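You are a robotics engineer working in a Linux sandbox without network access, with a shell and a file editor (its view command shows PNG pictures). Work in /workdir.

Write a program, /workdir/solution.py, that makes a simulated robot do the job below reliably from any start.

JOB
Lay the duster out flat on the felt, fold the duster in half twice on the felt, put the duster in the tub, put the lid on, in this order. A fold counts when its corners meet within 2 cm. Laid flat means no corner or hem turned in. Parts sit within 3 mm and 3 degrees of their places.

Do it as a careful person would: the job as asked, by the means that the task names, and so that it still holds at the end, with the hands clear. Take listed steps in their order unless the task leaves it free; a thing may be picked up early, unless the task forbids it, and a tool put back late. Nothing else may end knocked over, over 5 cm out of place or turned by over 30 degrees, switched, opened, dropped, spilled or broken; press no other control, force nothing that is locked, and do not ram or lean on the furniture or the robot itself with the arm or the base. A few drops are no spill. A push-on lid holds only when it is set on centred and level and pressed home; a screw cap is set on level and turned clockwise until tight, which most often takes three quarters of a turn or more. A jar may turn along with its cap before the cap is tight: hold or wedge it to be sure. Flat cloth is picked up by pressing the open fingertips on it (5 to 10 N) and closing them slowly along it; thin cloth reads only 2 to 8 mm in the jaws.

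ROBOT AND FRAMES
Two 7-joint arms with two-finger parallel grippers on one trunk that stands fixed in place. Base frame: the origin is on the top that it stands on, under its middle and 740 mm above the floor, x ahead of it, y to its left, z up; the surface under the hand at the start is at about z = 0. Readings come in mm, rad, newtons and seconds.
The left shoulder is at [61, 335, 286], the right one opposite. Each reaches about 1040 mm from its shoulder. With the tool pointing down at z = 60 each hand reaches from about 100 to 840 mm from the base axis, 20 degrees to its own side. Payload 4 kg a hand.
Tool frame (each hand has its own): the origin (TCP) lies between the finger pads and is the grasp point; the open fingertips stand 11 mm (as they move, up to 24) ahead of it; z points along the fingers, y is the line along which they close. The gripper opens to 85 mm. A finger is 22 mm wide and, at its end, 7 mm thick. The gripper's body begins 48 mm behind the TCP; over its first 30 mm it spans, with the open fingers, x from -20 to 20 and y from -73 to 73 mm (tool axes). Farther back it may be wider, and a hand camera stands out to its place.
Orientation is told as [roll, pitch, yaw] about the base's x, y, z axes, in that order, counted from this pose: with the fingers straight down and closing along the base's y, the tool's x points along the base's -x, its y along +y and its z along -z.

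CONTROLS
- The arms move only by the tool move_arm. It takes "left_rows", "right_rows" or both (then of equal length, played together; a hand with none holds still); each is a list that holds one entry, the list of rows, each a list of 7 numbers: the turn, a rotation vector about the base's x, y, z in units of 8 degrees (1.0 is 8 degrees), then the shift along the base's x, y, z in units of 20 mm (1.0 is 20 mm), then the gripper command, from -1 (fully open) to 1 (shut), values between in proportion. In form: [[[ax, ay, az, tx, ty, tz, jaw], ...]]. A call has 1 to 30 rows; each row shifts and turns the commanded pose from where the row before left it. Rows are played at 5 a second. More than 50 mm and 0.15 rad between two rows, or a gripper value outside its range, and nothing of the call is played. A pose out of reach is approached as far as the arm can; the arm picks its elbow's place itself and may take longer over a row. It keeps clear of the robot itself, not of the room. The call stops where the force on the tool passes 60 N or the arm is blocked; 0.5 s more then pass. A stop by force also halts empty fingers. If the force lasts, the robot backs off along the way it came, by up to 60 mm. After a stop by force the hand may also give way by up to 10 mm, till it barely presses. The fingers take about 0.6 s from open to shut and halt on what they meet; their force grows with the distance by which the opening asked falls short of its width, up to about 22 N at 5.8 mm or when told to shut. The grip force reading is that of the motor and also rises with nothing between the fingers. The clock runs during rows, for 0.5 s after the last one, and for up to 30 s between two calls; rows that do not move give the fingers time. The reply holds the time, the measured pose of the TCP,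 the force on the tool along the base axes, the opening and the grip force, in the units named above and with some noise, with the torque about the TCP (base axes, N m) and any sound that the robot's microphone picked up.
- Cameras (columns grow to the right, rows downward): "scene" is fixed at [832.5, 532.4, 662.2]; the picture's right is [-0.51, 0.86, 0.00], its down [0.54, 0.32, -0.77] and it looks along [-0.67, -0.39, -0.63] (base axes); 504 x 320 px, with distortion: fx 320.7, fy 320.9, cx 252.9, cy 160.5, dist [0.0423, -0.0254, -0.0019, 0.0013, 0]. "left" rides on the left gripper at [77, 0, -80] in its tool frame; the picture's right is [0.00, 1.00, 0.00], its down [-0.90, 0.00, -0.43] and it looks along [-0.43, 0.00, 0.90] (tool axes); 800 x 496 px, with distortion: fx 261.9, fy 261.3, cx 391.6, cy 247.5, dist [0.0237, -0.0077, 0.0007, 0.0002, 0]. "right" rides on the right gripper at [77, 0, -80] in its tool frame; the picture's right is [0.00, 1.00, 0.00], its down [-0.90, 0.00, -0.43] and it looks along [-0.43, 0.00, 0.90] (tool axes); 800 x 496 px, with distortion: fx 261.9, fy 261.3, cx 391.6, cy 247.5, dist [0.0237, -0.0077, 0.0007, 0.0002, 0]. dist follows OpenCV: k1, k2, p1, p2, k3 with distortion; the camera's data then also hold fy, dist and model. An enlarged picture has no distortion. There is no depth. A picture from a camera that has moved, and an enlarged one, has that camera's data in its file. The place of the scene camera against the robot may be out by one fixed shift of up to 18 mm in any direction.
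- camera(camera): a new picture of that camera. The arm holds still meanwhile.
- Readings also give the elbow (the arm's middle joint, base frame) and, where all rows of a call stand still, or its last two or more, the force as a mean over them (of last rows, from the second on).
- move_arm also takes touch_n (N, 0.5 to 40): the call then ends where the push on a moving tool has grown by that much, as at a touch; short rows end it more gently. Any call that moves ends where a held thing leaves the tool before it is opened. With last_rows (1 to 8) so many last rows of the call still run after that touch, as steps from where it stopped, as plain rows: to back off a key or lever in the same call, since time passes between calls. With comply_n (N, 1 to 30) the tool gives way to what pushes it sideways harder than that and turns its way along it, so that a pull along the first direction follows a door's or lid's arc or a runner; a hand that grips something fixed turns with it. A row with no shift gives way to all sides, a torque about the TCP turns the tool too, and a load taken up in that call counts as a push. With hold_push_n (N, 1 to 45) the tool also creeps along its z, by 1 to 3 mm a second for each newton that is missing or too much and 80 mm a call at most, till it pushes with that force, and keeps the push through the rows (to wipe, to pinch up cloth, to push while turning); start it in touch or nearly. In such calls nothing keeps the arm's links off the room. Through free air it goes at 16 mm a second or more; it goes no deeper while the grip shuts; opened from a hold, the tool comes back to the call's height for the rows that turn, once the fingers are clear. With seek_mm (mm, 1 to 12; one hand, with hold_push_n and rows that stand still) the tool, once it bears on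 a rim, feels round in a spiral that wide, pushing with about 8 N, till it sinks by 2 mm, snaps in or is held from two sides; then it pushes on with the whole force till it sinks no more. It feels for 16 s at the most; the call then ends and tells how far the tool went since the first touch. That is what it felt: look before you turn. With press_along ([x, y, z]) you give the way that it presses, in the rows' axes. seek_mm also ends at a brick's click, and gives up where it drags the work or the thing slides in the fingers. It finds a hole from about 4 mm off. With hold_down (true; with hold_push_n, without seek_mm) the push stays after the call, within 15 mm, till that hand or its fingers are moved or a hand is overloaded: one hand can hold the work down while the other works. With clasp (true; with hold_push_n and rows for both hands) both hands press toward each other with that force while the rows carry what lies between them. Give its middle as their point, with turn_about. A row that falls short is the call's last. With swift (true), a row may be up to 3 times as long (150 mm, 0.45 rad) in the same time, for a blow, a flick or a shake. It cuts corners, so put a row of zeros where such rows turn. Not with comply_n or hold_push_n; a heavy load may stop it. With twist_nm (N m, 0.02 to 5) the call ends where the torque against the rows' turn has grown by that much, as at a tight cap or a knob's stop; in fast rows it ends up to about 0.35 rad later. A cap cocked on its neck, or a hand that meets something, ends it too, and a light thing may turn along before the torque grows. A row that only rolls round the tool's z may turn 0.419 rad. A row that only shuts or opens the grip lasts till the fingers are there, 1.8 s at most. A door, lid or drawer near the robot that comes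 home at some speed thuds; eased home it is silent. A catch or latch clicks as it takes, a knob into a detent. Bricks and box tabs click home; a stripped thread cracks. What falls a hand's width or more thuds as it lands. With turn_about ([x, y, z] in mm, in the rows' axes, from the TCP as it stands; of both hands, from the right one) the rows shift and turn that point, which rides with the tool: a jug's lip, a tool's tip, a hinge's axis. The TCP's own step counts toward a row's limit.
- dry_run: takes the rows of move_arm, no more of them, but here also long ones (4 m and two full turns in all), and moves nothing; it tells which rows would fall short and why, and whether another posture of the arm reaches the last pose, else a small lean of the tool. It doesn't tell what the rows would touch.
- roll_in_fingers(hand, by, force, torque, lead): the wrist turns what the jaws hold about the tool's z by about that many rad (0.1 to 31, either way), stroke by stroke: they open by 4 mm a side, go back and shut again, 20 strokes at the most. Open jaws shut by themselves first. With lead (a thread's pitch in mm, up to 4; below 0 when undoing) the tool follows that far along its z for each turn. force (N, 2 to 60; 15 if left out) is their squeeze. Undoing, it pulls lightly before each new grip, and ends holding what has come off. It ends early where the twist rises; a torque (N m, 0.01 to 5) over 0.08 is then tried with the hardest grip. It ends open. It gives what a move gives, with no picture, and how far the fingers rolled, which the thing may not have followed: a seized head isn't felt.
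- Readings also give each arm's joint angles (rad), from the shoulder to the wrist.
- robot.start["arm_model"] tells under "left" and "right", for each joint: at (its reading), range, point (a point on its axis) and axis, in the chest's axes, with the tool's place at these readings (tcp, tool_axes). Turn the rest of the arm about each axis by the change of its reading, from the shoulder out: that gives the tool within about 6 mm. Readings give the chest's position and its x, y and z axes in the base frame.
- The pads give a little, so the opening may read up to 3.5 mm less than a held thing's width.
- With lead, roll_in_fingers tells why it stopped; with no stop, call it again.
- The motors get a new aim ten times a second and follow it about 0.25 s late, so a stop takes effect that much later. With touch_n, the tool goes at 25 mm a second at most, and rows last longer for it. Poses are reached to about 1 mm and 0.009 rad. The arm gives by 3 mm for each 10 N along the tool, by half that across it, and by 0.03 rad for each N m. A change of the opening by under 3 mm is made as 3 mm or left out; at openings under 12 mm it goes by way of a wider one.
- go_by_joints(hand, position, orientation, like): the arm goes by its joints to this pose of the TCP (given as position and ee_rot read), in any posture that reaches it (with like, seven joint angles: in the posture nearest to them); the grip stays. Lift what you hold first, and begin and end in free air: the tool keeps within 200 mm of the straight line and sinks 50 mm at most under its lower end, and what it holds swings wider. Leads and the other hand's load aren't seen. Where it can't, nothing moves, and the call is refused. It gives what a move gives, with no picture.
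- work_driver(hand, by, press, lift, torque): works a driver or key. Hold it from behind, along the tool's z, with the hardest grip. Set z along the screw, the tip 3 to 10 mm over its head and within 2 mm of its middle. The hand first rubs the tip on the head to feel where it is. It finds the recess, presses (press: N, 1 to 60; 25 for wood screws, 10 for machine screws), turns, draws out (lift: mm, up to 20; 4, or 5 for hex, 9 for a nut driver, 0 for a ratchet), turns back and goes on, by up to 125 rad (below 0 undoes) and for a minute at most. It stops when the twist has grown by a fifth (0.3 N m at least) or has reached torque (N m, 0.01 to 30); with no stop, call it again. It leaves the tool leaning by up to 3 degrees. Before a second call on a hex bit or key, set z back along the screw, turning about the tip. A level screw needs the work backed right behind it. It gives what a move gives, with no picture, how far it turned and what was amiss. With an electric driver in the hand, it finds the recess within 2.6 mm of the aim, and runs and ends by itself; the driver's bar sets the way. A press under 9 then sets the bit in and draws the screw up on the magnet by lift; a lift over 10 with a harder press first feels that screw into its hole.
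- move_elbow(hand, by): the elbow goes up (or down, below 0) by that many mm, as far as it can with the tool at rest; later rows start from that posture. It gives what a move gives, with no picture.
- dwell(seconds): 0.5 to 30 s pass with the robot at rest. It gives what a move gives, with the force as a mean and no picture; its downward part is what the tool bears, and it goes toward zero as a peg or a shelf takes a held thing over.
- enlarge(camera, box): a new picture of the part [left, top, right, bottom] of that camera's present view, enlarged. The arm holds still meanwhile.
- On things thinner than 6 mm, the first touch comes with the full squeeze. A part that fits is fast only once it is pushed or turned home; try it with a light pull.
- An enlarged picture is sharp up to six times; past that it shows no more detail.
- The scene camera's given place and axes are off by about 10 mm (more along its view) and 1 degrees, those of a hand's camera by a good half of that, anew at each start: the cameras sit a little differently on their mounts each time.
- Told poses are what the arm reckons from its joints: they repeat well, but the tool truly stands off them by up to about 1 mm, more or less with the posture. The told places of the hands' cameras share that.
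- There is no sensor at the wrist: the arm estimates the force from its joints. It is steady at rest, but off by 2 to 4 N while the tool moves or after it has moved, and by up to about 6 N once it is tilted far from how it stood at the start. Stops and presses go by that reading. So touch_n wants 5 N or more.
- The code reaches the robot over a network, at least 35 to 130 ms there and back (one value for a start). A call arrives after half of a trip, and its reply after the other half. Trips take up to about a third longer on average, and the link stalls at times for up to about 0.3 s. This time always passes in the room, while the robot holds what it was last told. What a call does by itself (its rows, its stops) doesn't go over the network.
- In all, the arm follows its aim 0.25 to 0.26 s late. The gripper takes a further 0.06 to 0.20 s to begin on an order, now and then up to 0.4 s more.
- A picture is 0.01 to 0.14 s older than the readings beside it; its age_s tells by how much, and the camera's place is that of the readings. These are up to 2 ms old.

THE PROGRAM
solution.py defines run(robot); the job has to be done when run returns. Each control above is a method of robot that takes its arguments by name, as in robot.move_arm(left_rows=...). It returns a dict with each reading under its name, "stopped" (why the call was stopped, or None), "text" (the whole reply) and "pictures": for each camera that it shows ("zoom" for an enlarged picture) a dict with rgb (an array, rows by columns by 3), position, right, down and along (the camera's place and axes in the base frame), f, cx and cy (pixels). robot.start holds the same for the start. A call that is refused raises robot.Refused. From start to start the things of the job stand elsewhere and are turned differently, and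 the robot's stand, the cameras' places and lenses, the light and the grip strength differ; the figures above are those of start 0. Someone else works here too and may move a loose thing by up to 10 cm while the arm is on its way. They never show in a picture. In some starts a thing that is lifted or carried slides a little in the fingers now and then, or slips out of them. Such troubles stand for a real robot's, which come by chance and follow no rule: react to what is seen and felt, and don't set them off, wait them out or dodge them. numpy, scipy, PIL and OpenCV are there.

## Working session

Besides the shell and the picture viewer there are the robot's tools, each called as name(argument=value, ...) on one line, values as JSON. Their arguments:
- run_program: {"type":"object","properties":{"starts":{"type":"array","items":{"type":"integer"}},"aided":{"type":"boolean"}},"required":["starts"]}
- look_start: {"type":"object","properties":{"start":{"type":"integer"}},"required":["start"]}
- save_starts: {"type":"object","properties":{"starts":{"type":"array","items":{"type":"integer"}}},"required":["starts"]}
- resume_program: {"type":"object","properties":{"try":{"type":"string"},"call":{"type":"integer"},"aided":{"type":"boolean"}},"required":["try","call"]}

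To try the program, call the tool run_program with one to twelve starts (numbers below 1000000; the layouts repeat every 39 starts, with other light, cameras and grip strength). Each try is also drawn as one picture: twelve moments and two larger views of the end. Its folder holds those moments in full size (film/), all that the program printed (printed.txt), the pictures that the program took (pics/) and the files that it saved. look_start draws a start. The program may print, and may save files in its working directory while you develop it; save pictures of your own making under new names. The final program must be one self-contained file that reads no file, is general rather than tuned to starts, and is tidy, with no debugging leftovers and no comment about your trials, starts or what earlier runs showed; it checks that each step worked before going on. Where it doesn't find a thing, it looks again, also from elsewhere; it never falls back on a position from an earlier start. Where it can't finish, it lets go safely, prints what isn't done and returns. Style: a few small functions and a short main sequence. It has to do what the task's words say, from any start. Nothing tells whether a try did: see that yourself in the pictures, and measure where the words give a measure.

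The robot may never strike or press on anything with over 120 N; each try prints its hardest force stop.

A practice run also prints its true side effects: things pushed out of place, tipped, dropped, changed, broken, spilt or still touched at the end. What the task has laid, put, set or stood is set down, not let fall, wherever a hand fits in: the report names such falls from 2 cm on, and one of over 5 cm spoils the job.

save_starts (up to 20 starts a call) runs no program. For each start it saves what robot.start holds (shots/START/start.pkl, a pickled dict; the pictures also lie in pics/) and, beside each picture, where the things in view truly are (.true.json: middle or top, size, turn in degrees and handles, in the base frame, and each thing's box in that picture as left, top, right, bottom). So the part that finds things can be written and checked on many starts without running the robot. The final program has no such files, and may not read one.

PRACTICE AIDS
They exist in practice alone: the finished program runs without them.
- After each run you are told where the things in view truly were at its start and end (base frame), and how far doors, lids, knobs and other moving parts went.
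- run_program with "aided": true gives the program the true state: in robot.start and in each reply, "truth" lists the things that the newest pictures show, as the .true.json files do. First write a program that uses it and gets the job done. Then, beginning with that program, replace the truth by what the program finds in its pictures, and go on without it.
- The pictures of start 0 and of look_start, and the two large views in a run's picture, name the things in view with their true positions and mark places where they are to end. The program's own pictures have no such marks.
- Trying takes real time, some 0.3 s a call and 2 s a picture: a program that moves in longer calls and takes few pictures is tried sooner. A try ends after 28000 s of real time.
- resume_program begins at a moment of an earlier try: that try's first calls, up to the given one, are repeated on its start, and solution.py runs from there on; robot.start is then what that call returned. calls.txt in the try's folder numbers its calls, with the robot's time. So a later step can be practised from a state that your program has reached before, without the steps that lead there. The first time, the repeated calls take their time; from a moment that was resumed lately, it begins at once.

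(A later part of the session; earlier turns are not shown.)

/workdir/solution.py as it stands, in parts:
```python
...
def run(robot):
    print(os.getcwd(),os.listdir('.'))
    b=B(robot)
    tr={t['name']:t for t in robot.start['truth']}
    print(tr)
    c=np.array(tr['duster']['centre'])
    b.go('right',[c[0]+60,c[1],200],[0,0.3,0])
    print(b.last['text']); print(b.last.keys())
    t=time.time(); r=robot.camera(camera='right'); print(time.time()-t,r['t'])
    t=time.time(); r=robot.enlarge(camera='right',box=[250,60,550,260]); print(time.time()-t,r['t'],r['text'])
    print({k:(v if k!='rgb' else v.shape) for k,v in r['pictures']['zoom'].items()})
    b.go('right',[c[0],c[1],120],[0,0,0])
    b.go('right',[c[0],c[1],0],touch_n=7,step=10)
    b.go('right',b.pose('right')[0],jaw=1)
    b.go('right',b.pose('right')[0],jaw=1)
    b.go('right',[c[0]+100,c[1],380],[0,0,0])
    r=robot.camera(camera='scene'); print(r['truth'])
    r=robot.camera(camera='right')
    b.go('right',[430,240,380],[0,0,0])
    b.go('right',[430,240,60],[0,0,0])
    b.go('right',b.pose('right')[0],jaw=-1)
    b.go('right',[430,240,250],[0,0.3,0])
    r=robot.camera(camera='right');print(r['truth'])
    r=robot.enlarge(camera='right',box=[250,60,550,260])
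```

run_program(starts=[2], aided=true)

```text
start 2: the program crashed; ended at 2 s after 2 calls; force stops 0; side effects: none; picture: runs/003_start2/film.png
truly, at the start (base frame, mm): duster middle [199.0, 77.0, 17.0], its own corners [[311.0, 62.0, 5.0], [261.0, -10.0, 6.0], [125.0, 131.0, 1.0], [252.0, 153.0, 4.0]], 29% lying open; felt top [474.0, 276.0, 0.0], turned 45.0 degrees; duster tub top [768.0, 477.0, 4.0], turned 46.0 degrees; tub middle [768.0, 477.0, 25.0], turned 46.0 degrees; tub lid middle [545.0, 630.0, 17.0], turned -54.0 degrees
truly, at the end (base frame, mm): duster middle [199.0, 77.0, 17.0], its own corners [[311.0, 62.0, 5.0], [261.0, -10.0, 6.0], [125.0, 131.0, 1.0], [252.0, 153.0, 4.0]], 29% lying open; felt top [474.0, 276.0, 0.0], turned 45.0 degrees; duster tub top [768.0, 477.0, 4.0], turned 46.0 degrees; tub middle [768.0, 477.0, 25.0], turned 46.0 degrees; tub lid middle [545.0, 630.0, 17.0], turned -54.0 degrees
rinted.txt', 'pics']
{'duster': {'name': 'duster', 'centre': [199.0, 77.0, 17.0], 'corners': [[311.0, 62.0, 5.0], [222.0, 160.0, 8.0], [70.0, 111.0, 2.0], [261.0, -10.0, 6.0]], 'top_z': 63.0, 'own_corners': [[311.0, 62.0, 5.0], [261.0, -10.0, 6.0], [125.0, 131.0, 1.0], [252.0, 153.0, 4.0]], 'lies_open': 0.29}, 'felt': {'name': 'felt', 'top': [474.0, 276.0, 0.0], 'size': [420.0, 420.0], 'yaw': 45.0}, 'duster tub': {'name': 'duster tub', 'top': [768.0, 477.0, 4.0], 'size': [184.0, 184.0], 'yaw': 46.0}, 'tub': {'name': 'tub', 'centre': [768.0, 477.0, 25.0], 'size': [190.0, 190.0, 50.0], 'yaw': 46.0, 'tilt': 0, 'foot_top_z': [0.0, 50.0]}, 'tub lid': {'name': 'tub lid', 'centre': [545.0, 630.0, 17.0], 'size': [192.0, 192.0, 34.0], 'yaw': -54.0, 'tilt': 0, 'foot_top_z': [0.0, 34.0]}}
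1.9 1.9 None [258.8, 76.7, 200.8] [0.4, 0.1, 0.9] 85.1 []
t: 1.9
left_position: [432.4, 517.2, 296.2]
left_ee_rot: [0.0, 0.0, 0.0]
left_contact_force: [0.0, 0.0, 0.0]
left_ft_torque: [-0.01, 0.0, 0.0]
left_opening: 85.1
left_gripper_force: 0.0
left_joint angles: [-0.012, 0.298, 0.616, 1.587, -0.176, 1.312, -2.491]
left_elbow: [186.9, 337.9, 686.9]
right_position: [258.8, 76.7, 200.8]
right_ee_rot: [0.0, 0.298, 0.002]
right_contact_force: [0.4, 0.1, 0.9]
right_ft_torque: [0.09, -0.04, -0.08]
right_opening: 85.1
right_gripper_force: 0.1
right_joint angles: [0.918, 0.557, -0.049, 1.503, -0.229, 1.265, 2.271]
right_elbow: [199.0, -157.1, 643.2]
right joints allow a turn about the tool's z of: [6.109, -1.92]
chest position: [0.0, -0.1, 285.8]
chest axes: [[1.0, 0.0, 0.0], [0.0, 1.0, 0.0], [0.0, 0.0, 1.0]]
dict_keys(['stopped', 'text', 't', 'left_position', 'left_ee_rot', 'left_contact_force', 'left_ft_torque', 'left_opening', 'left_gripper_force', 'left_joint angles', 'left_elbow', 'right_position', 'right_ee_rot', 'right_contact_force', 'right_ft_torque', 'right_opening', 'right_gripper_force', 'right_joint angles', 'right_elbow', "right joints allow a turn about the tool's z of", 'chest position', 'chest axes', 'truth', 'pictures'])
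Traceback (most recent call last):
  File "solution.py", line 28, in run
    t=time.time(); r=robot.camera(camera='right'); print(time.time()-t,r['t'])
                                                                       ~^^^^^
KeyError: 't'
```

```bash
cd /workdir; head -c 600 runs/003_start2/printed.txt; ls -R runs/003_start2; sed -i "s/print(time.time()-t,r\['t'\])/print(time.time()-t,r.keys(),r['text'])/; s/print(time.time()-t,r\['t'\],r\['text'\])/print(time.time()-t,r['text'])/; s/print(b.last\['text'\]); print(b.last.keys())//; s/print(tr)$//" solution.py
```

```text
/workdir/runs/003_start2 ['.link', 'solution.py', 'printed.txt', 'pics']
{'duster': {'name': 'duster', 'centre': [199.0, 77.0, 17.0], 'corners': [[311.0, 62.0, 5.0], [222.0, 160.0, 8.0], [70.0, 111.0, 2.0], [261.0, -10.0, 6.0]], 'top_z': 63.0, 'own_corners': [[311.0, 62.0, 5.0], [261.0, -10.0, 6.0], [125.0, 131.0, 1.0], [252.0, 153.0, 4.0]], 'lies_open': 0.29}, 'felt': {'name': 'felt', 'top': [474.0, 276.0, 0.0], 'size': [420.0, 420.0], 'yaw': 45.0}, 'duster tub': {'name': 'duster tub', 'top': [768.0, 477.0, 4.0], 'size': [184.0, 184.0], 'yaw': 46.0}, 'tub': {'name': 'tub', 'centre': [768.0, 4runs/003_start2:
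calls.txt
film
film.png
pics
printed.txt
solution.py

runs/003_start2/film:
00_0s.png
01_0s.png
02_0s.png
03_0s.png
04_0s.png
05_0s.png
06_2s.png
07_2s.png
08_2s.png
09_2s.png
10_2s.png
11_2s.png

runs/003_start2/pics:
000_left.json
000_left.png
000_right.json
000_right.png
000_scene.json
000_scene.png
002_right.json
002_right.png
```

run_program(starts=[2], aided=true)

```text
start 2: the program ran to its end; ended at 25 s after 16 calls; force stops 0; side effects: none; picture: runs/004_start2/film.png
truly, at the start (base frame, mm): duster middle [199.0, 77.0, 17.0], its own corners [[311.0, 62.0, 5.0], [261.0, -10.0, 6.0], [125.0, 131.0, 1.0], [252.0, 153.0, 4.0]], 29% lying open; felt top [474.0, 276.0, 0.0], turned 45.0 degrees; duster tub top [768.0, 477.0, 4.0], turned 46.0 degrees; tub middle [768.0, 477.0, 25.0], turned 46.0 degrees; tub lid middle [545.0, 630.0, 17.0], turned -54.0 degrees
truly, at the end (base frame, mm): duster middle [432.0, 239.0, 21.0], its own corners [[554.0, 268.0, 8.0], [468.0, 171.0, 1.0], [311.0, 232.0, 3.0], [457.0, 280.0, 1.0]], 25% lying open; felt top [474.0, 276.0, 0.0], turned 45.0 degrees; duster tub top [768.0, 477.0, 4.0], turned 46.0 degrees; tub middle [768.0, 477.0, 25.0], turned 46.0 degrees; tub lid middle [545.0, 630.0, 17.0], turned -54.0 degrees
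en', 'truth', 'pictures']) taken
1.1574594974517822 2.51 times; it has an f, cx and cy of its own
{'position': array([206.9,  76.3, 298.2]), 'right': array([-0.0018,  1.    ,  0.0024]), 'down': array([0.9889, 0.0014, 0.1486]), 'along': array([ 0.1486,  0.0026, -0.9889]), 'f': 657.2, 'cx': 379.3, 'cy': 467.6, 'age_s': 0.104, 'rgb': (499, 800, 3)}
1.4 3.4 None [199.3, 77.2, 119.6] [-0.1, -1.2, 1.1] 85.1 []
10.7 8.8 stopped in row 12 (right hand): the force on the tool changed by as much as was asked; the commanded pose now lies on the row's line, as far along as the tool got [199.4, 78.0, 13.3] [0.7, 0.4, 3.5] 85.1 []
21.6 12.5 None [201.9, 84.3, 26.2] [1.4, 2.0, 28.1] 11.2 []
5.3 13.4 None [201.9, 84.3, 26.2] [1.3, 2.0, 27.7] 11.2 []
17.7 16.0 None [296.2, 70.1, 366.4] [0.0, 0.5, -0.7] 4.0 []
[{'name': 'duster', 'centre': [296.0, 68.0, 341.0], 'corners': [[362.0, 17.0, 337.0], [411.0, 43.0, 341.0], [205.0, 101.0, 266.0], [201.0, 87.0, 243.0]], 'top_z': 408.0, 'own_corners': [[411.0, 43.0, 341.0], [330.0, 4.0, 333.0], [214.0, 78.0, 219.0], [320.0, 102.0, 304.0]], 'lies_open': 0.14}, {'name': 'felt', 'top': [474.0, 276.0, 0.0], 'size': [420.0, 420.0], 'yaw': 45.0}, {'name': 'duster tub', 'top': [768.0, 477.0, 4.0], 'size': [184.0, 184.0], 'yaw': 46.0}, {'name': 'tub', 'centre': [768.0, 477.0, 25.0], 'size': [190.0, 190.0, 50.0], 'yaw': 46.0, 'tilt': 0, 'foot_top_z': [0.0, 50.0]}, {'name': 'tub lid', 'centre': [545.0, 630.0, 17.0], 'size': [192.0, 192.0, 34.0], 'yaw': -54.0, 'tilt': 0, 'foot_top_z': [0.0, 34.0]}]
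9.8 18.3 None [387.5, 186.3, 375.2] [-0.4, 0.1, 0.7] 4.0 []
15.8 21.0 None [430.2, 240.4, 60.3] [-0.8, -0.1, 1.0] 4.0 []
6.3 22.4 None [430.2, 240.3, 60.1] [-0.7, -0.1, 1.3] 84.7 []
3.4 24.3 None [429.4, 239.0, 174.2] [0.0, 1.0, 1.5] 84.7 []
[{'name': 'duster', 'centre': [432.0, 239.0, 21.0], 'corners': [[522.0, 197.0, 13.0], [554.0, 268.0, 8.0], [364.0, 290.0, 6.0], [294.0, 208.0, 5.0]], 'top_z': 77.0, 'own_corners': [[554.0, 268.0, 8.0], [468.0, 171.0, 1.0], [311.0, 232.0, 3.0], [457.0, 280.0, 1.0]], 'lies_open': 0.25}, {'name': 'felt', 'top': [474.0, 276.0, 0.0], 'size': [420.0, 420.0], 'yaw': 45.0}, {'name': 'duster tub', 'top': [768.0, 477.0, 4.0], 'size': [184.0, 184.0], 'yaw': 46.0}, {'name': 'tub', 'centre': [768.0, 477.0, 25.0], 'size': [190.0, 190.0, 50.0], 'yaw': 46.0, 'tilt': 0, 'foot_top_z': [0.0, 50.0]}, {'name': 'tub lid', 'centre': [545.0, 630.0, 17.0], 'size': [192.0, 192.0, 34.0], 'yaw': -54.0, 'tilt': 0, 'foot_top_z': [0.0, 34.0]}]
```

```bash
cd /workdir; head -c 900 runs/004_start2/printed.txt; ls runs/004_start2/pics; cat runs/004_start2/calls.txt | cut -c1-200
```

```text
/workdir/runs/004_start2 ['.link', 'solution.py', 'printed.txt', 'pics']
1.5 1.6 None [258.5, 76.8, 200.3] [-0.2, 0.4, 1.1] 85.1 []
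1.5432353019714355 dict_keys(['stopped', 'text', 'taken', 'truth', 'pictures']) taken
1.1574594974517822 2.51 times; it has an f, cx and cy of its own
{'position': array([206.9,  76.3, 298.2]), 'right': array([-0.0018,  1.    ,  0.0024]), 'down': array([0.9889, 0.0014, 0.1486]), 'along': array([ 0.1486,  0.0026, -0.9889]), 'f': 657.2, 'cx': 379.3, 'cy': 467.6, 'age_s': 0.104, 'rgb': (499, 800, 3)}
1.4 3.4 None [199.3, 77.2, 119.6] [-0.1, -1.2, 1.1] 85.1 []
10.7 8.8 stopped in row 12 (right hand): the force on the tool changed by as much as was asked; the commanded pose now lies on the row's line, as far along as the tool got [199.4, 78.0, 13.3] [0.7, 0.4, 3.5] 85.1 []
21.6 12.5 None [201.9, 84.3, 26.2] [1.4, 2.0, 28.1] 11.2 []
5.3 13.4 None [201.9, 84.3, 26.000_left.json
000_left.png
000_right.json
000_right.png
000_scene.json
000_scene.png
002_right.json
002_right.png
003_zoom.json
003_zoom.png
011_scene.json
011_scene.png
012_right.json
012_right.png
018_right.json
018_right.png
019_zoom.json
019_zoom.png
1 1.6 s move_arm
2 1.8 s camera
3 2.0 s enlarge
4 3.4 s move_arm
5 8.8 s move_arm
6 12.5 s move_arm
7 13.4 s move_arm
8 16.0 s move_arm
9 16.1 s camera
10 16.3 s camera
11 18.3 s move_arm
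12 21.0 s move_arm
13 22.4 s move_arm
14 24.3 s move_arm
15 24.5 s camera
16 24.7 s enlarge
```

View /workdir/runs/004_start2/film.png

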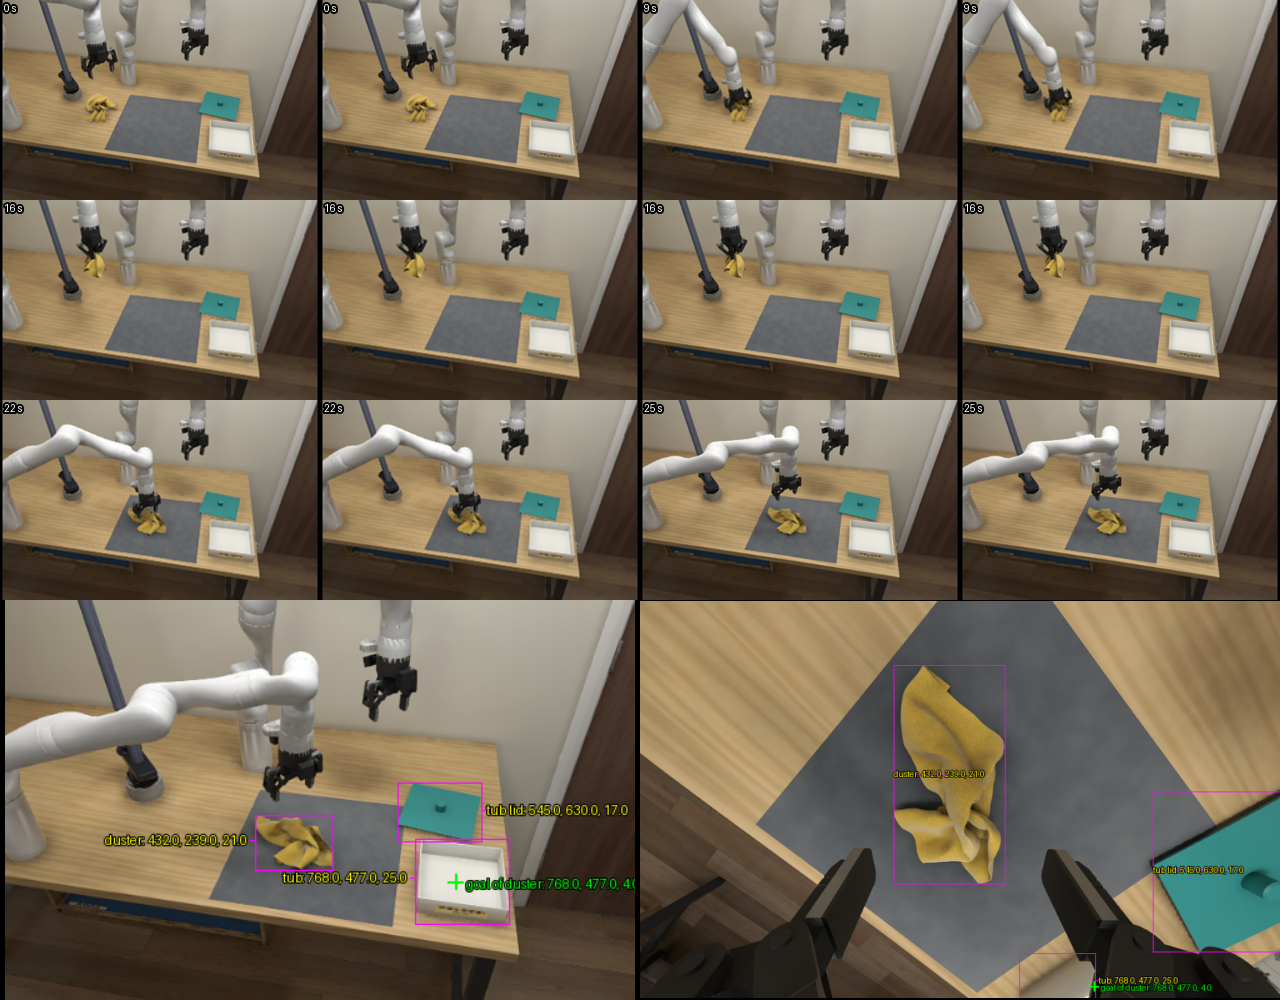

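View /workdir/runs/004_start2/pics/003_zoom.png

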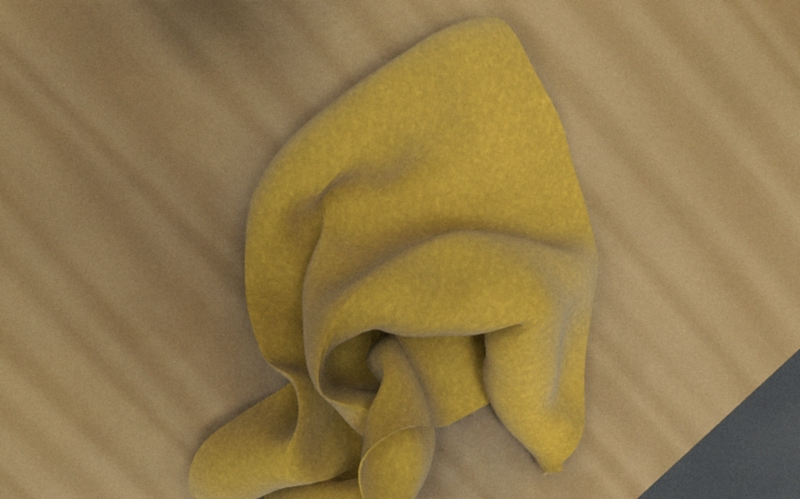

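View /workdir/runs/004_start2/pics/019_zoom.png

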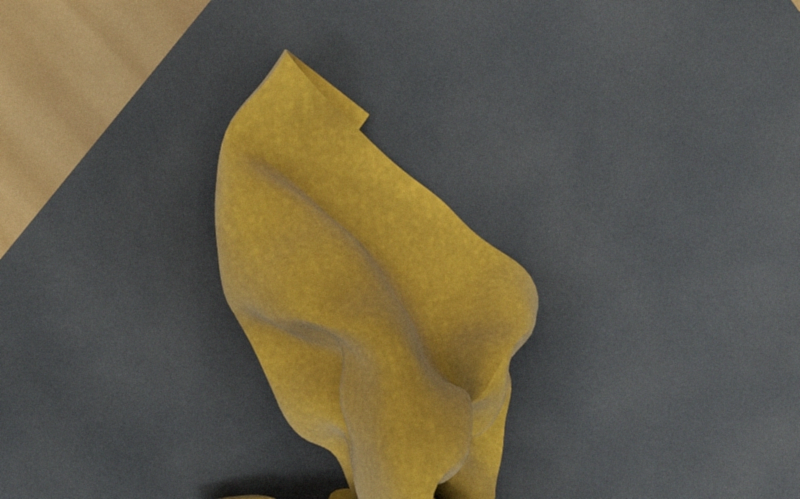

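View /workdir/runs/004_start2/pics/002_right.png

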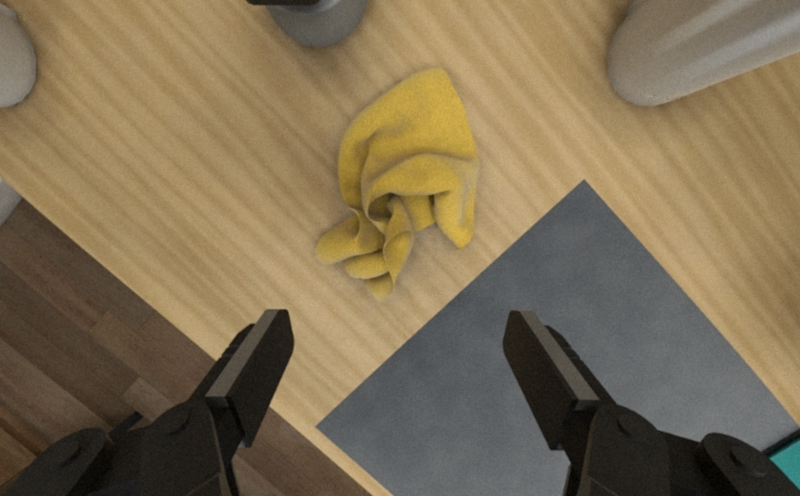

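```bash
cd /workdir; which gcc g++ cc clang; python3 -V; python3 -m pip list 2>/dev/null | head -50; cat > dev/mast.py <<'E'
import pickle, json, numpy as np, cv2
def proj(p,P):
    R=np.array([p['right'],p['down'],p['along']]); q=(np.atleast_2d(P)-p['position'])@R.T
    K=np.array([[p['f'],0,p['cx']],[0,p.get('fy',p['f']),p['cy']],[0,0,1]])
    return cv2.projectPoints(q.astype(float),np.zeros(3),np.zeros(3),K,np.array(p.get('dist',np.zeros(5)),float))[0][:,0]
ims=[]
for s in (9,4,17,33,0,14):
    st=pickle.load(open(f'shots/{s}/start.pkl','rb')); p=st['pictures']['scene']
    im=cv2.resize(p['rgb'],None,fx=2,fy=2,interpolation=cv2.INTER_CUBIC)
    for x,c in ((0,(255,0,0)),(-100,(0,255,0)),(-200,(0,0,255))):
      for z in range(0,1100,100):
        u=proj(p,[x,0,z])[0]*2+.5; cv2.circle(im,(int(u[0]),int(u[1])),3,c,-1)
    ims.append(im); print(s,p['position'])
cv2.imwrite('view/a.png',np.vstack([np.hstack(ims[i:i+2]) for i in (0,2,4)])[...,::-1])
for s in range(39):
    st=pickle.load(open(f'shots/{s}/start.pkl','rb'))
    print(s,st['left_position'],st['left_ee_rot'][2],st['left_joint angles'][6],st['right_position'],st['right_ee_rot'][2],st['right_joint angles'][6],st['arm_model']['left']['point'][0],st['chest position'],st['pictures']['left']['rgb'].shape,st['pictures']['left']['f'])
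E
python3 dev/mast.py
```

```text
Python 3.13.15
9 [  241.9 -1449.   1241.5]
4 [-335.9 -388.6  871.9]
17 [ 936.2 -595.2  971.8]
33 [ 773.  -420.5  636.3]
0 [832.5 532.4 662.2]
14 [ 838.  -379.2  607.5]
0 [393.6, 475.1, 319.6] 0.001 -2.585 [376.1, -1.9, 279.6] 0.0 2.337 [60.0, 330.0, -128.3] [0.0, -0.1, 285.8] (496, 800, 3) 261.9
1 [372.9, -51.7, 258.4] 0.0 2.334 [330.5, -503.1, 251.4] 0.002 -2.508 [60.0, 330.0, -128.3] [0.0, 0.2, 285.8] (496, 800, 3) 261.9
2 [432.4, 517.1, 296.3] 0.0 -2.491 [371.3, 63.7, 329.6] 0.0 2.258 [60.0, 330.0, -128.3] [0.0, -0.1, 285.8] (496, 800, 3) 261.9
3 [412.6, 629.1, 298.3] 0.0 -2.412 [376.3, 2.7, 258.4] 0.0 2.332 [60.0, 330.0, -128.3] [-0.0, -0.1, 285.9] (496, 800, 3) 261.9
4 [454.5, 67.0, 255.7] 0.0 2.402 [513.2, -375.2, 305.1] 0.009 -2.621 [60.0, 330.0, -128.3] [-0.1, -0.2, 285.6] (496, 800, 3) 261.9
5 [507.2, 525.0, 255.9] 0.0 -2.494 [375.9, -13.6, 261.3] 0.0 2.346 [60.0, 330.0, -128.3] [-0.1, -0.1, 285.9] (496, 800, 3) 261.9
6 [448.6, 497.9, 303.1] 0.002 -2.538 [376.2, 3.5, 315.3] 0.0 2.339 [60.0, 330.0, -128.3] [-0.0, -0.1, 285.8] (496, 800, 3) 261.9
7 [480.8, 578.8, 274.2] 0.0 -2.339 [375.0, 31.1, 270.5] 0.0 2.293 [60.0, 330.0, -128.3] [-0.3, 0.0, 285.9] (496, 800, 3) 261.9
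8 [537.2, -84.1, 291.3] 0.0 2.45 [475.7, -583.2, 248.0] 0.0 -2.41 [60.0, 330.0, -128.3] [0.1, -0.0, 285.8] (496, 800, 3) 261.9
9 [384.3, 253.1, 341.1] 0.002 2.14 [452.2, -82.9, 344.9] 0.0 2.477 [60.0, 330.0, -128.3] [-0.1, -0.2, 285.9] (496, 800, 3) 261.9
10 [474.7, 551.0, 278.3] 0.0 -2.426 [375.7, 11.2, 296.9] 0.0 2.321 [60.0, 330.0, -128.3] [-0.0, -0.2, 285.7] (496, 800, 3) 261.9
11 [459.6, 514.3, 298.9] 0.0 -2.47 [376.0, 23.5, 298.1] 0.0 2.306 [60.0, 330.0, -128.3] [0.1, 0.1, 285.8] (496, 800, 3) 261.9
12 [443.7, 495.9, 268.7] 0.001 -2.519 [369.2, 71.1, 289.1] 0.0 2.234 [60.0, 330.0, -128.3] [0.1, 0.0, 285.8] (496, 800, 3) 261.9
13 [398.2, 465.8, 314.3] 0.0 -2.531 [373.3, 48.4, 267.6] 0.002 2.278 [60.0, 330.0, -128.3] [-0.2, -0.1, 285.7] (496, 800, 3) 261.9
14 [424.3, 621.3, 290.7] 0.0 -2.379 [376.1, 2.0, 291.2] 0.001 2.328 [60.0, 330.0, -128.3] [0.1, 0.1, 285.8] (496, 800, 3) 261.9
15 [420.3, 465.4, 308.2] 0.0 -2.567 [368.8, 74.4, 323.5] 0.0 2.248 [60.0, 330.0, -128.3] [-0.0, -0.1, 285.8] (496, 800, 3) 261.9
16 [359.9, 465.3, 351.3] 0.0 -2.695 [370.4, 62.8, 296.9] 0.002 2.257 [60.0, 330.0, -128.3] [0.0, 0.1, 285.7] (496, 800, 3) 261.9
17 [436.3, 587.5, 346.4] 0.0 -2.358 [375.1, 29.8, 343.4] 0.0 2.302 [60.0, 330.0, -128.3] [-0.1, 0.2, 285.8] (496, 800, 3) 261.9
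18 [387.6, 515.4, 350.4] 0.0 -2.545 [372.0, 50.9, 275.8] 0.002 2.262 [60.0, 330.0, -128.3] [0.0, 0.2, 286.0] (496, 800, 3) 261.9
19 [449.6, 552.1, 280.2] 0.0 -2.428 [375.8, 17.5, 342.5] 0.002 2.332 [60.0, 330.0, -128.3] [-0.2, -0.1, 285.7] (496, 800, 3) 261.9
20 [434.1, 485.0, 336.3] 0.002 -2.52 [370.0, 67.4, 223.8] 0.0 2.225 [60.0, 330.0, -128.3] [0.1, 0.0, 285.9] (496, 800, 3) 261.9
21 [395.1, 612.7, 249.0] 0.0 -2.409 [375.9, 2.3, 300.1] 0.0 2.33 [60.0, 330.0, -128.3] [-0.1, -0.0, 285.9] (496, 800, 3) 261.9
22 [397.9, 484.3, 304.2] 0.0 -2.543 [371.5, 59.2, 320.1] 0.0 2.262 [60.0, 330.0, -128.3] [-0.3, 0.1, 285.7] (496, 800, 3) 261.9
23 [410.6, 591.8, 315.1] 0.0 -2.388 [375.7, 10.2, 343.1] 0.0 2.325 [60.0, 330.0, -128.3] [0.0, -0.1, 285.6] (496, 800, 3) 261.9
24 [386.9, 583.6, 327.9] 0.0 -2.405 [375.6, 25.0, 314.2] 0.0 2.299 [60.0, 330.0, -128.3] [-0.1, -0.0, 286.0] (496, 800, 3) 261.9
25 [388.9, 563.2, 307.1] 0.0 -2.409 [373.0, 49.8, 280.9] 0.0 2.267 [60.0, 330.0, -128.3] [-0.1, 0.0, 285.7] (496, 800, 3) 261.9
26 [470.4, 524.7, 303.7] 0.0 -2.45 [375.7, 14.7, 347.1] 0.0 2.334 [60.0, 330.0, -128.3] [-0.0, -0.1, 285.7] (496, 800, 3) 261.9
27 [457.3, 597.1, 248.9] 0.0 -2.365 [371.7, 61.7, 289.6] -0.002 2.25 [60.0, 330.0, -128.3] [0.1, 0.0, 285.8] (496, 800, 3) 261.9
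28 [525.6, 551.5, 261.5] 0.0 -2.391 [374.9, 28.5, 336.8] 0.002 2.295 [60.0, 330.0, -128.3] [0.2, 0.1, 285.7] (496, 800, 3) 261.9
29 [522.2, 555.8, 262.6] 0.0 -2.4 [374.6, 33.8, 292.8] 0.0 2.288 [60.0, 330.0, -128.3] [-0.2, 0.0, 285.9] (496, 800, 3) 261.9
30 [428.1, 552.8, 348.7] 0.002 -2.428 [371.6, 60.0, 286.9] -0.002 2.251 [60.0, 330.0, -128.3] [0.2, -0.1, 285.8] (496, 800, 3) 261.9
31 [400.8, 587.4, 352.2] 0.0 -2.382 [374.7, 31.2, 348.9] 0.0 2.292 [60.0, 330.0, -128.3] [-0.0, -0.0, 285.9] (496, 800, 3) 261.9
32 [499.0, 500.3, 313.4] 0.0 -2.429 [373.5, 44.8, 269.9] -0.002 2.279 [60.0, 330.0, -128.3] [0.0, -0.1, 286.0] (496, 800, 3) 261.9
33 [437.8, 482.4, 285.8] 0.0 -2.573 [376.1, -4.8, 348.8] 0.0 2.36 [60.0, 330.0, -128.3] [0.0, -0.1, 285.8] (496, 800, 3) 261.9
34 [365.2, 446.3, 342.9] 0.0 -2.758 [375.4, 24.0, 292.7] 0.002 2.307 [60.0, 330.0, -128.3] [0.0, -0.0, 285.9] (496, 800, 3) 261.9
35 [378.0, 573.4, 347.5] -0.004 -2.402 [375.6, 8.0, 302.6] 0.0 2.327 [60.0, 330.0, -128.3] [0.2, -0.0, 286.0] (496, 800, 3) 261.9
36 [445.1, 479.8, 325.4] 0.0 -2.519 [375.1, 29.1, 332.7] -0.002 2.332 [60.0, 330.0, -128.3] [-0.0, -0.0, 285.9] (496, 800, 3) 261.9
37 [405.7, 570.2, 302.8] 0.0 -2.403 [375.5, 18.9, 294.9] 0.0 2.309 [60.0, 330.0, -128.3] [0.2, -0.1, 286.0] (496, 800, 3) 261.9
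38 [378.6, 500.0, 339.9] 0.0 -2.562 [376.3, 1.6, 261.0] 0.0 2.332 [60.0, 330.0, -128.3] [0.1, -0.1, 285.8] (496, 800, 3) 261.9which: no gcc in (/usr/local/sbin:/usr/local/bin:/usr/sbin:/usr/bin:/sbin:/bin)
which: no g++ in (/usr/local/sbin:/usr/local/bin:/usr/sbin:/usr/bin:/sbin:/bin)
which: no cc in (/usr/local/sbin:/usr/local/bin:/usr/sbin:/usr/bin:/sbin:/bin)
which: no clang in (/usr/local/sbin:/usr/local/bin:/usr/sbin:/usr/bin:/sbin:/bin)
```

View /workdir/view/a.png

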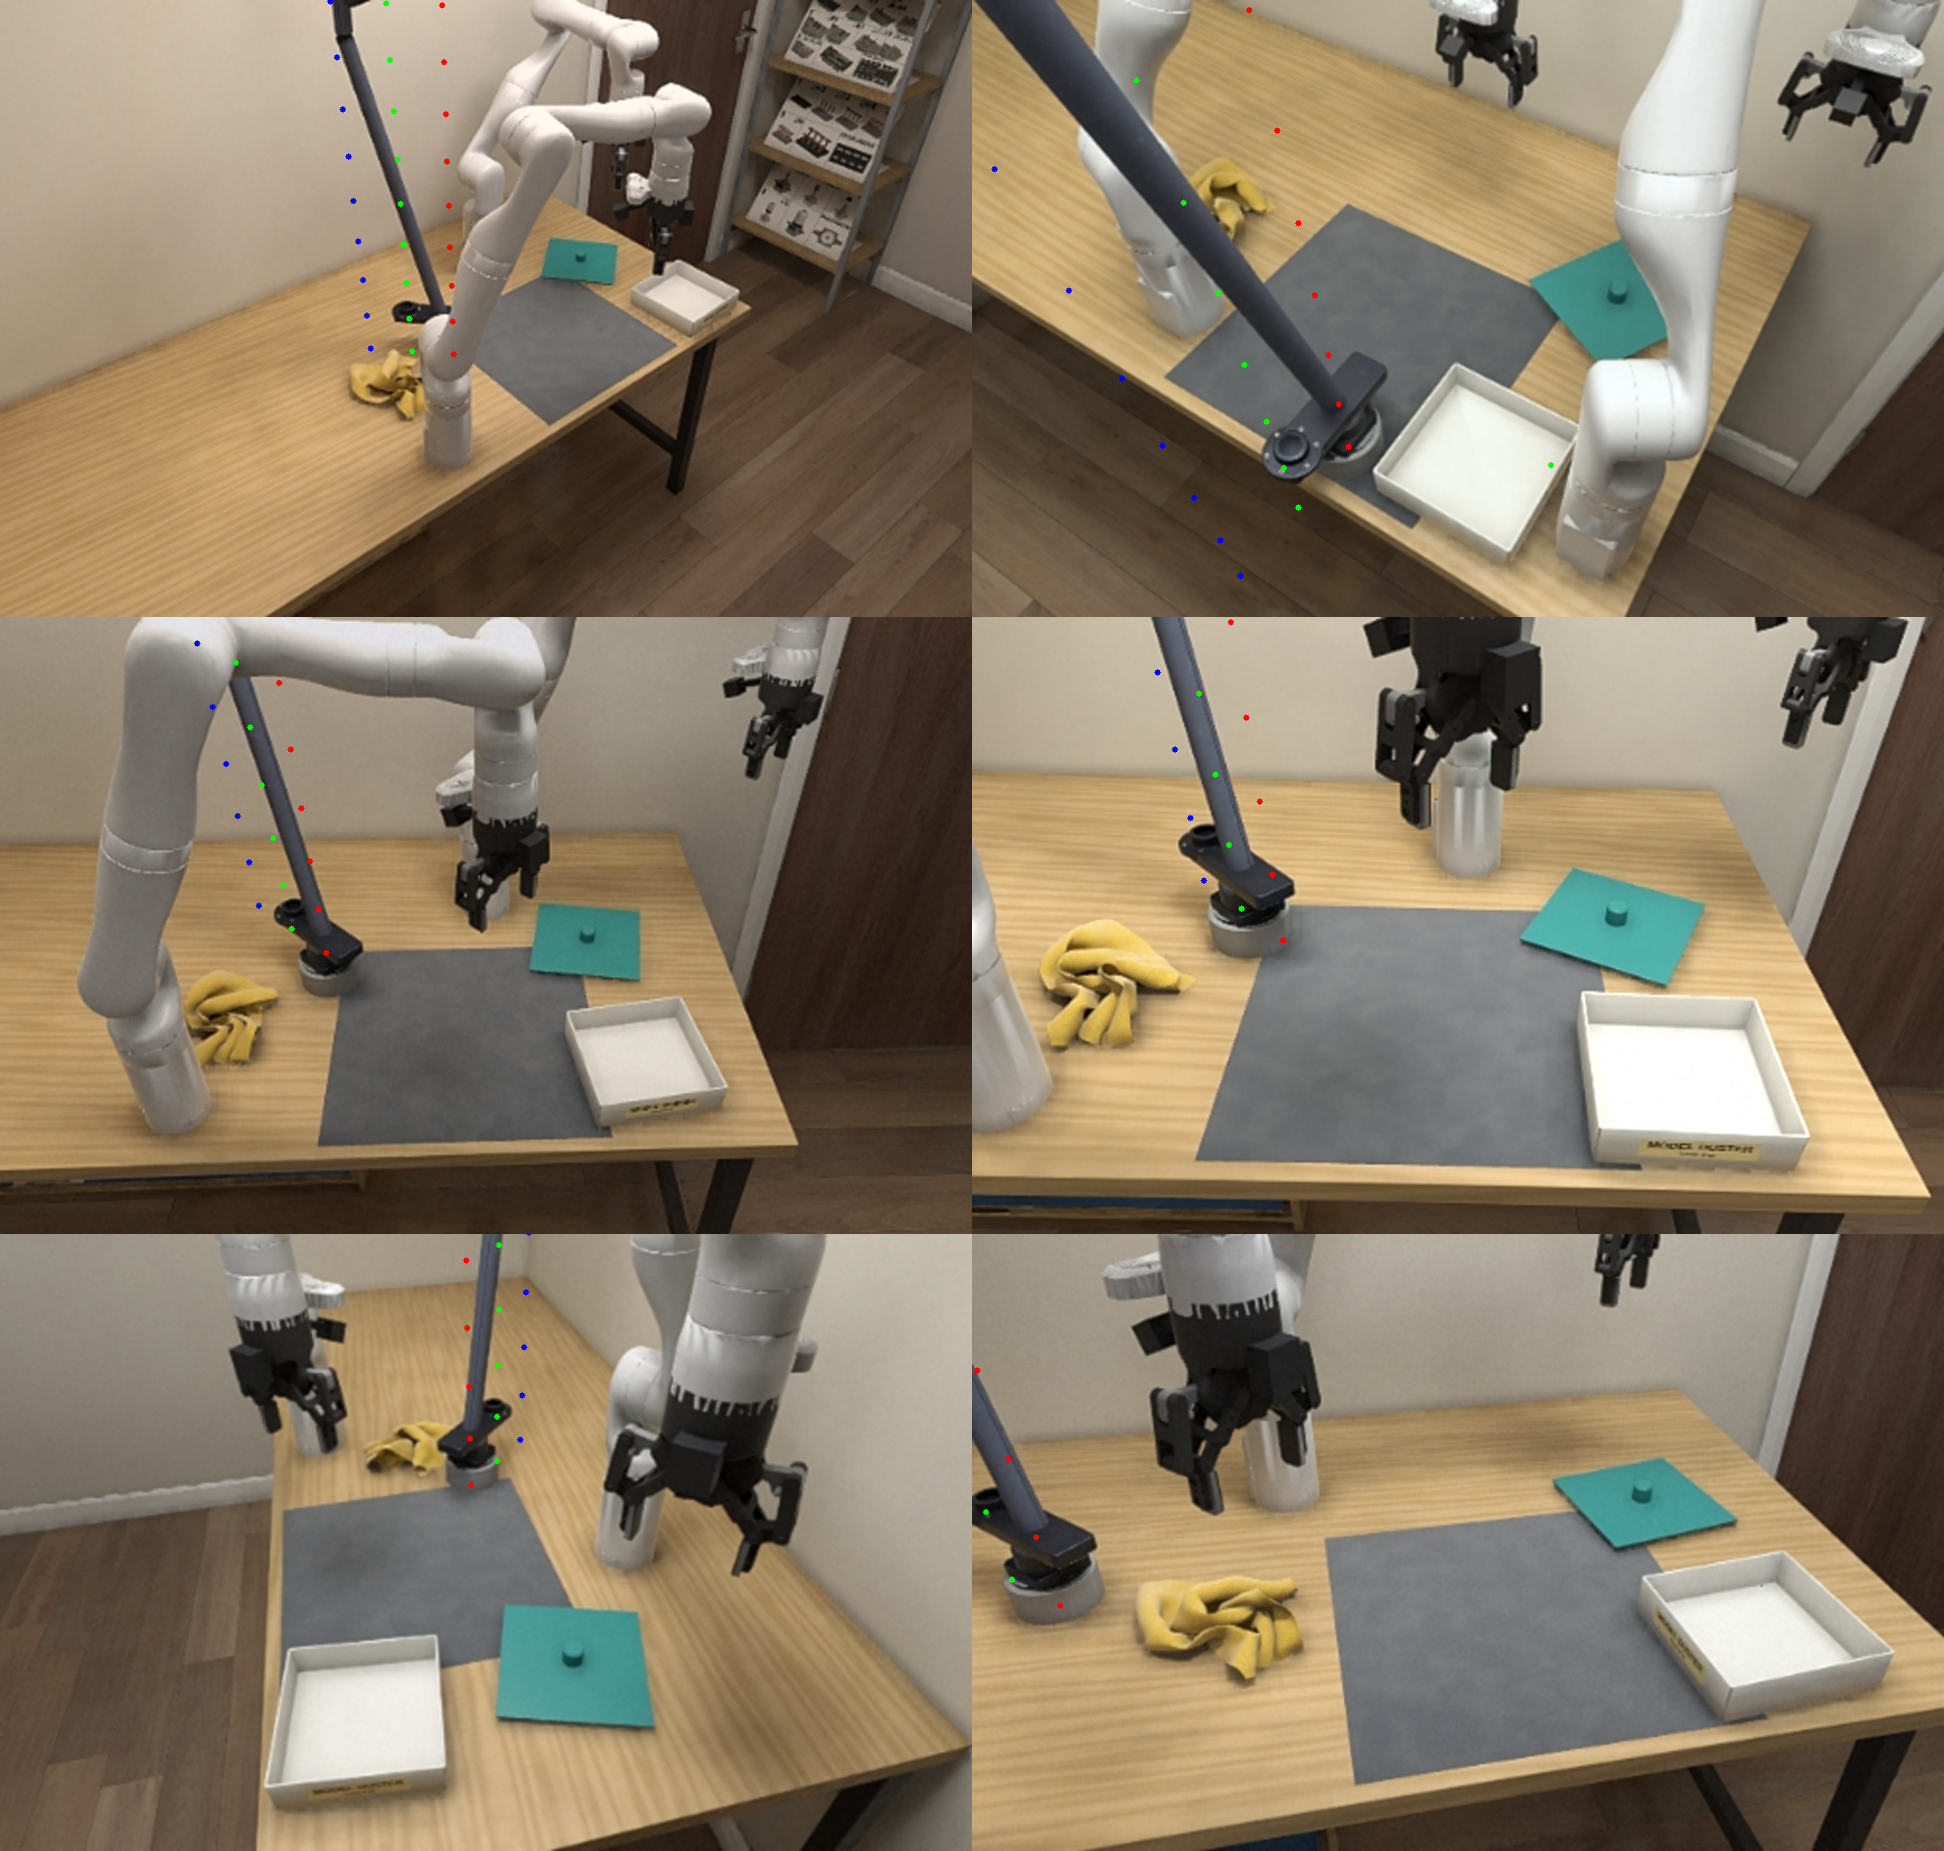

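```bash
cd /workdir; cat > dev/x.py <<'E'
"""experiment helpers"""
import os, time, json, pickle
import numpy as np, cv2
from scipy.spatial.transform import Rotation as Rot, Slerp
np.set_printoptions(precision=1,suppress=True,linewidth=160)
R0=np.diag([-1.,1,-1]); UP=np.array([0,0,1.])
SH={'left':np.array([61,335,286.]),'right':np.array([61,-335,286.])}
def ori(rpy): return Rot.from_euler('xyz',rpy).as_matrix()@R0
def rz(a): return Rot.from_euler('z',a,degrees=True).as_matrix()
def unit(v): v=np.array(v,float); return v/np.linalg.norm(v)
def dirv(a): return np.array([np.cos(np.radians(a)),np.sin(np.radians(a)),0])
def ang(v): return np.degrees(np.arctan2(v[1],v[0]))
def tool(yaw,lean=0,toward=0):
    """fingers lean by `lean` degrees toward azimuth `toward`"""
    return Rot.from_rotvec(np.radians(lean)*np.cross(dirv(toward),UP)).as_matrix()@rz(yaw)@R0
def tip(w): return 24.3-57.15*(1-np.sqrt(1-(w/114.3-0.087)**2))
def project(p,P):
    R=np.array([p['right'],p['down'],p['along']]); q=(np.atleast_2d(P)-p['position'])@R.T
    K=np.array([[p['f'],0,p['cx']],[0,p.get('fy',p['f']),p['cy']],[0,0,1]])
    return cv2.projectPoints(q.astype(float),np.zeros(3),np.zeros(3),K,np.array(p.get('dist',np.zeros(5)),float))[0][:,0]
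class B:
    def __init__(s,robot,w=None):
        s.r=robot; s.last=robot.start; s.n=0; s.t0=time.time(); s.truth=None
        if 'left_position' not in s.last: s.last=robot.dwell(seconds=0.5)
        s.w={h:(0 if s.last[h+'_opening']<10 else s.last[h+'_opening']) for h in SH}
    def pose(s,h): return np.array(s.last[h+'_position']),ori(s.last[h+'_ee_rot'])
    def report(s,hs,tag=''):
        l=s.last
        print(f"[{time.time()-s.t0:.0f} t={l['t']}] {tag}",(l['stopped'] or '')[:90],*[f"{h[0]} {l[h+'_position']} F{l[h+'_contact_force']} w{l[h+'_opening']} j7 {l[h+'_joint angles'][6]}" for h in hs],flush=True)
    def path(s,plans,step=40,**kw):
        """plans: hand -> list of (p,R,w); None keeps"""
        hs=list(plans); cur={h:s.pose(h)+(s.w[h],) for h in hs}; rows={h:[] for h in hs}
        for k in range(len(plans[hs[0]])):
            seg={}; n=1
            for h in hs:
                p,R,w=plans[h][k]; p0,Ra,w0=cur[h]
                p=p0 if p is None else np.array(p,float); R=Ra if R is None else R; w=w0 if w is None else w
                rv=Rot.from_matrix(R@Ra.T).as_rotvec(); seg[h]=(rv,p-p0,w); cur[h]=(p,R,w)
                n=int(max(n,np.ceil(np.linalg.norm(p-p0)/step),np.ceil(np.linalg.norm(rv)/0.14)))
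            for h in hs:
                rv,d,w=seg[h]; rows[h]+=[list(np.degrees(rv)/8/n)+list(d/20/n)+[1-2*min(w,85)/85]]*n; s.w[h]=w
        for i in range(0,len(rows[hs[0]]),30):
            s.last=s.r.move_arm(**{h+'_rows':[rows[h][i:i+30]] for h in hs},**kw)
            if s.last['stopped']: break
        s.report(hs)
    def go(s,h,p=None,R=None,w=None,**kw): s.path({h:[(p,R,w)]},**kw)
    def turn(s,h,deg):
        p,R=s.pose(h); n=int(np.ceil(abs(deg)/22))
        s.last=s.r.move_arm(**{h+'_rows':[[[0,0,deg/n/8,0,0,0,1-2*min(s.w[h],85)/85]]*n]}); s.report([h])
    def jaws(s,hs,w,n=1,pre=0,post=0,**kw):
        rows={}
        for h in hs:
            ws=[s.w[h]]*pre+list(np.linspace(s.w[h],w,n+1)[1:])+[w]*post
            rows[h+'_rows']=[[[0]*6+[1-2*min(x,85)/85] for x in ws]]; s.w[h]=w
        s.last=s.r.move_arm(**rows,**kw); s.report(hs,'jaws')
    def pic(s,cam,tag,centre=None,size=None):
        if centre is None: r=s.r.camera(camera=cam); p=r['pictures'][cam]
        else:
            c=s.r.start['pictures'].get(cam) if cam=='scene' else None
            if c is None: c=s.__dict__.get('scene') if cam=='scene' else None
            if c is None:
                c=s.r.camera(camera=cam)['pictures'][cam]
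                if cam=='scene': s.scene=c
            u=project(c,centre)[0]; k=size*c['f']/np.linalg.norm(np.array(centre)-c['position'])/2
            H,W=c['rgb'].shape[:2]
            r=s.r.enlarge(camera=cam,box=[int(max(0,u[0]-k*1.3)),int(max(0,u[1]-k)),int(min(W,u[0]+k*1.3)),int(min(H,u[1]+k))]); p=r['pictures']['zoom']
        s.n+=1; im=p['rgb'].copy()
        for t in r.get('truth',[]):
            if t['name']=='duster':
                s.truth=t; C=np.array(t['own_corners']); print(tag,'corners',C.tolist(),'open',t['lies_open'],'top',t['top_z'],'sides',np.linalg.norm(C-np.roll(C,-1,0),axis=1))
                for i,u in enumerate(project(p,C)):
                    if abs(u).max()<5000: cv2.circle(im,(int(u[0]),int(u[1])),7,(255,0,0),1); cv2.putText(im,str(i),(int(u[0])+8,int(u[1])-8),0,0.5,(255,0,0),1)
        cv2.putText(im,tag,(5,20),0,0.6,(255,255,255),2)
        cv2.imwrite(f'x{s.n:02d}_{tag}.png',im[...,::-1]); pickle.dump((p,r.get('truth')),open(f'x{s.n:02d}_{tag}.pkl','wb'))
        return p
    def corners(s): return np.array(s.truth['own_corners'])
    def pinch(s,grips,w=36,force=7,n=5,z0=0):
        """grips: hand -> (xy,R)"""
        P={h:np.array([g[0][0],g[0][1],z0])-g[1][:,2]*tip(w) for h,g in grips.items()}
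        s.path({h:[(P[h]+UP*60,grips[h][1],w),(P[h]+UP*20,None,None),(P[h]+UP*4,None,None)] for h in grips})
        s.jaws(list(grips),0,n=n,pre=4,post=2,hold_push_n=force)
E
cat > dev/mont.py <<'E'
import sys,glob,cv2,numpy as np
d=sys.argv[1]; pat=sys.argv[2] if len(sys.argv)>2 else 'x*.png'; cols=int(sys.argv[3]) if len(sys.argv)>3 else 3
import os
if not os.path.isdir(d): d=sorted(glob.glob(f'/workdir/runs/{d}*'))[-1]
fs=sorted(glob.glob(d+'/'+pat)); W=int(sys.argv[4]) if len(sys.argv)>4 else 520; H=int(W*0.68); ims=[]
for f in fs:
    im=cv2.imread(f); k=min(W/im.shape[1],H/im.shape[0]); im=cv2.resize(im,None,fx=k,fy=k,interpolation=cv2.INTER_AREA)
    o=np.zeros((H,W,3),np.uint8); o[:im.shape[0],:im.shape[1]]=im[:H,:W]; cv2.putText(o,os.path.basename(f)[:-4],(3,H-5),0,0.4,(0,255,255),1); ims.append(o)
while len(ims)%cols: ims.append(np.zeros((H,W,3),np.uint8))
cv2.imwrite('/workdir/view/m.png',np.vstack([np.hstack(ims[i:i+cols]) for i in range(0,len(ims),cols)]))
E
cat > solution.py <<'E'
import sys; sys.path.insert(0,'/workdir/dev')
from x import *
def run(robot):
    b=B(robot)
    b.pic('scene','s')
    C=b.corners()
    # right hand pinches corner 2
    b.go('right',[330,200,150],tool(0),36)
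    b.turn('right',-90)
    c=C[2][:2]+[10,0]
    b.pinch({'right':(c,tool(-90))})
    b.pic('scene','pinch',[*c,30],250)
    b.go('right',[c[0],c[1],120],step=25)
    b.pic('right','held')
    b.go('right',[330,30,480])
    b.pic('scene','hang',[330,30,250],560)
    for i in range(2):
        b.turn('right',-50)
        b.pic('scene','hang',[330,30,250],560)
    b.path({'right':[([380,180,460],None,None),([480,250,370],None,None),([560,200,150],None,None)]})
    b.pic('scene','lay',[470,270,100],560)
E
```

```text
(no output)
```

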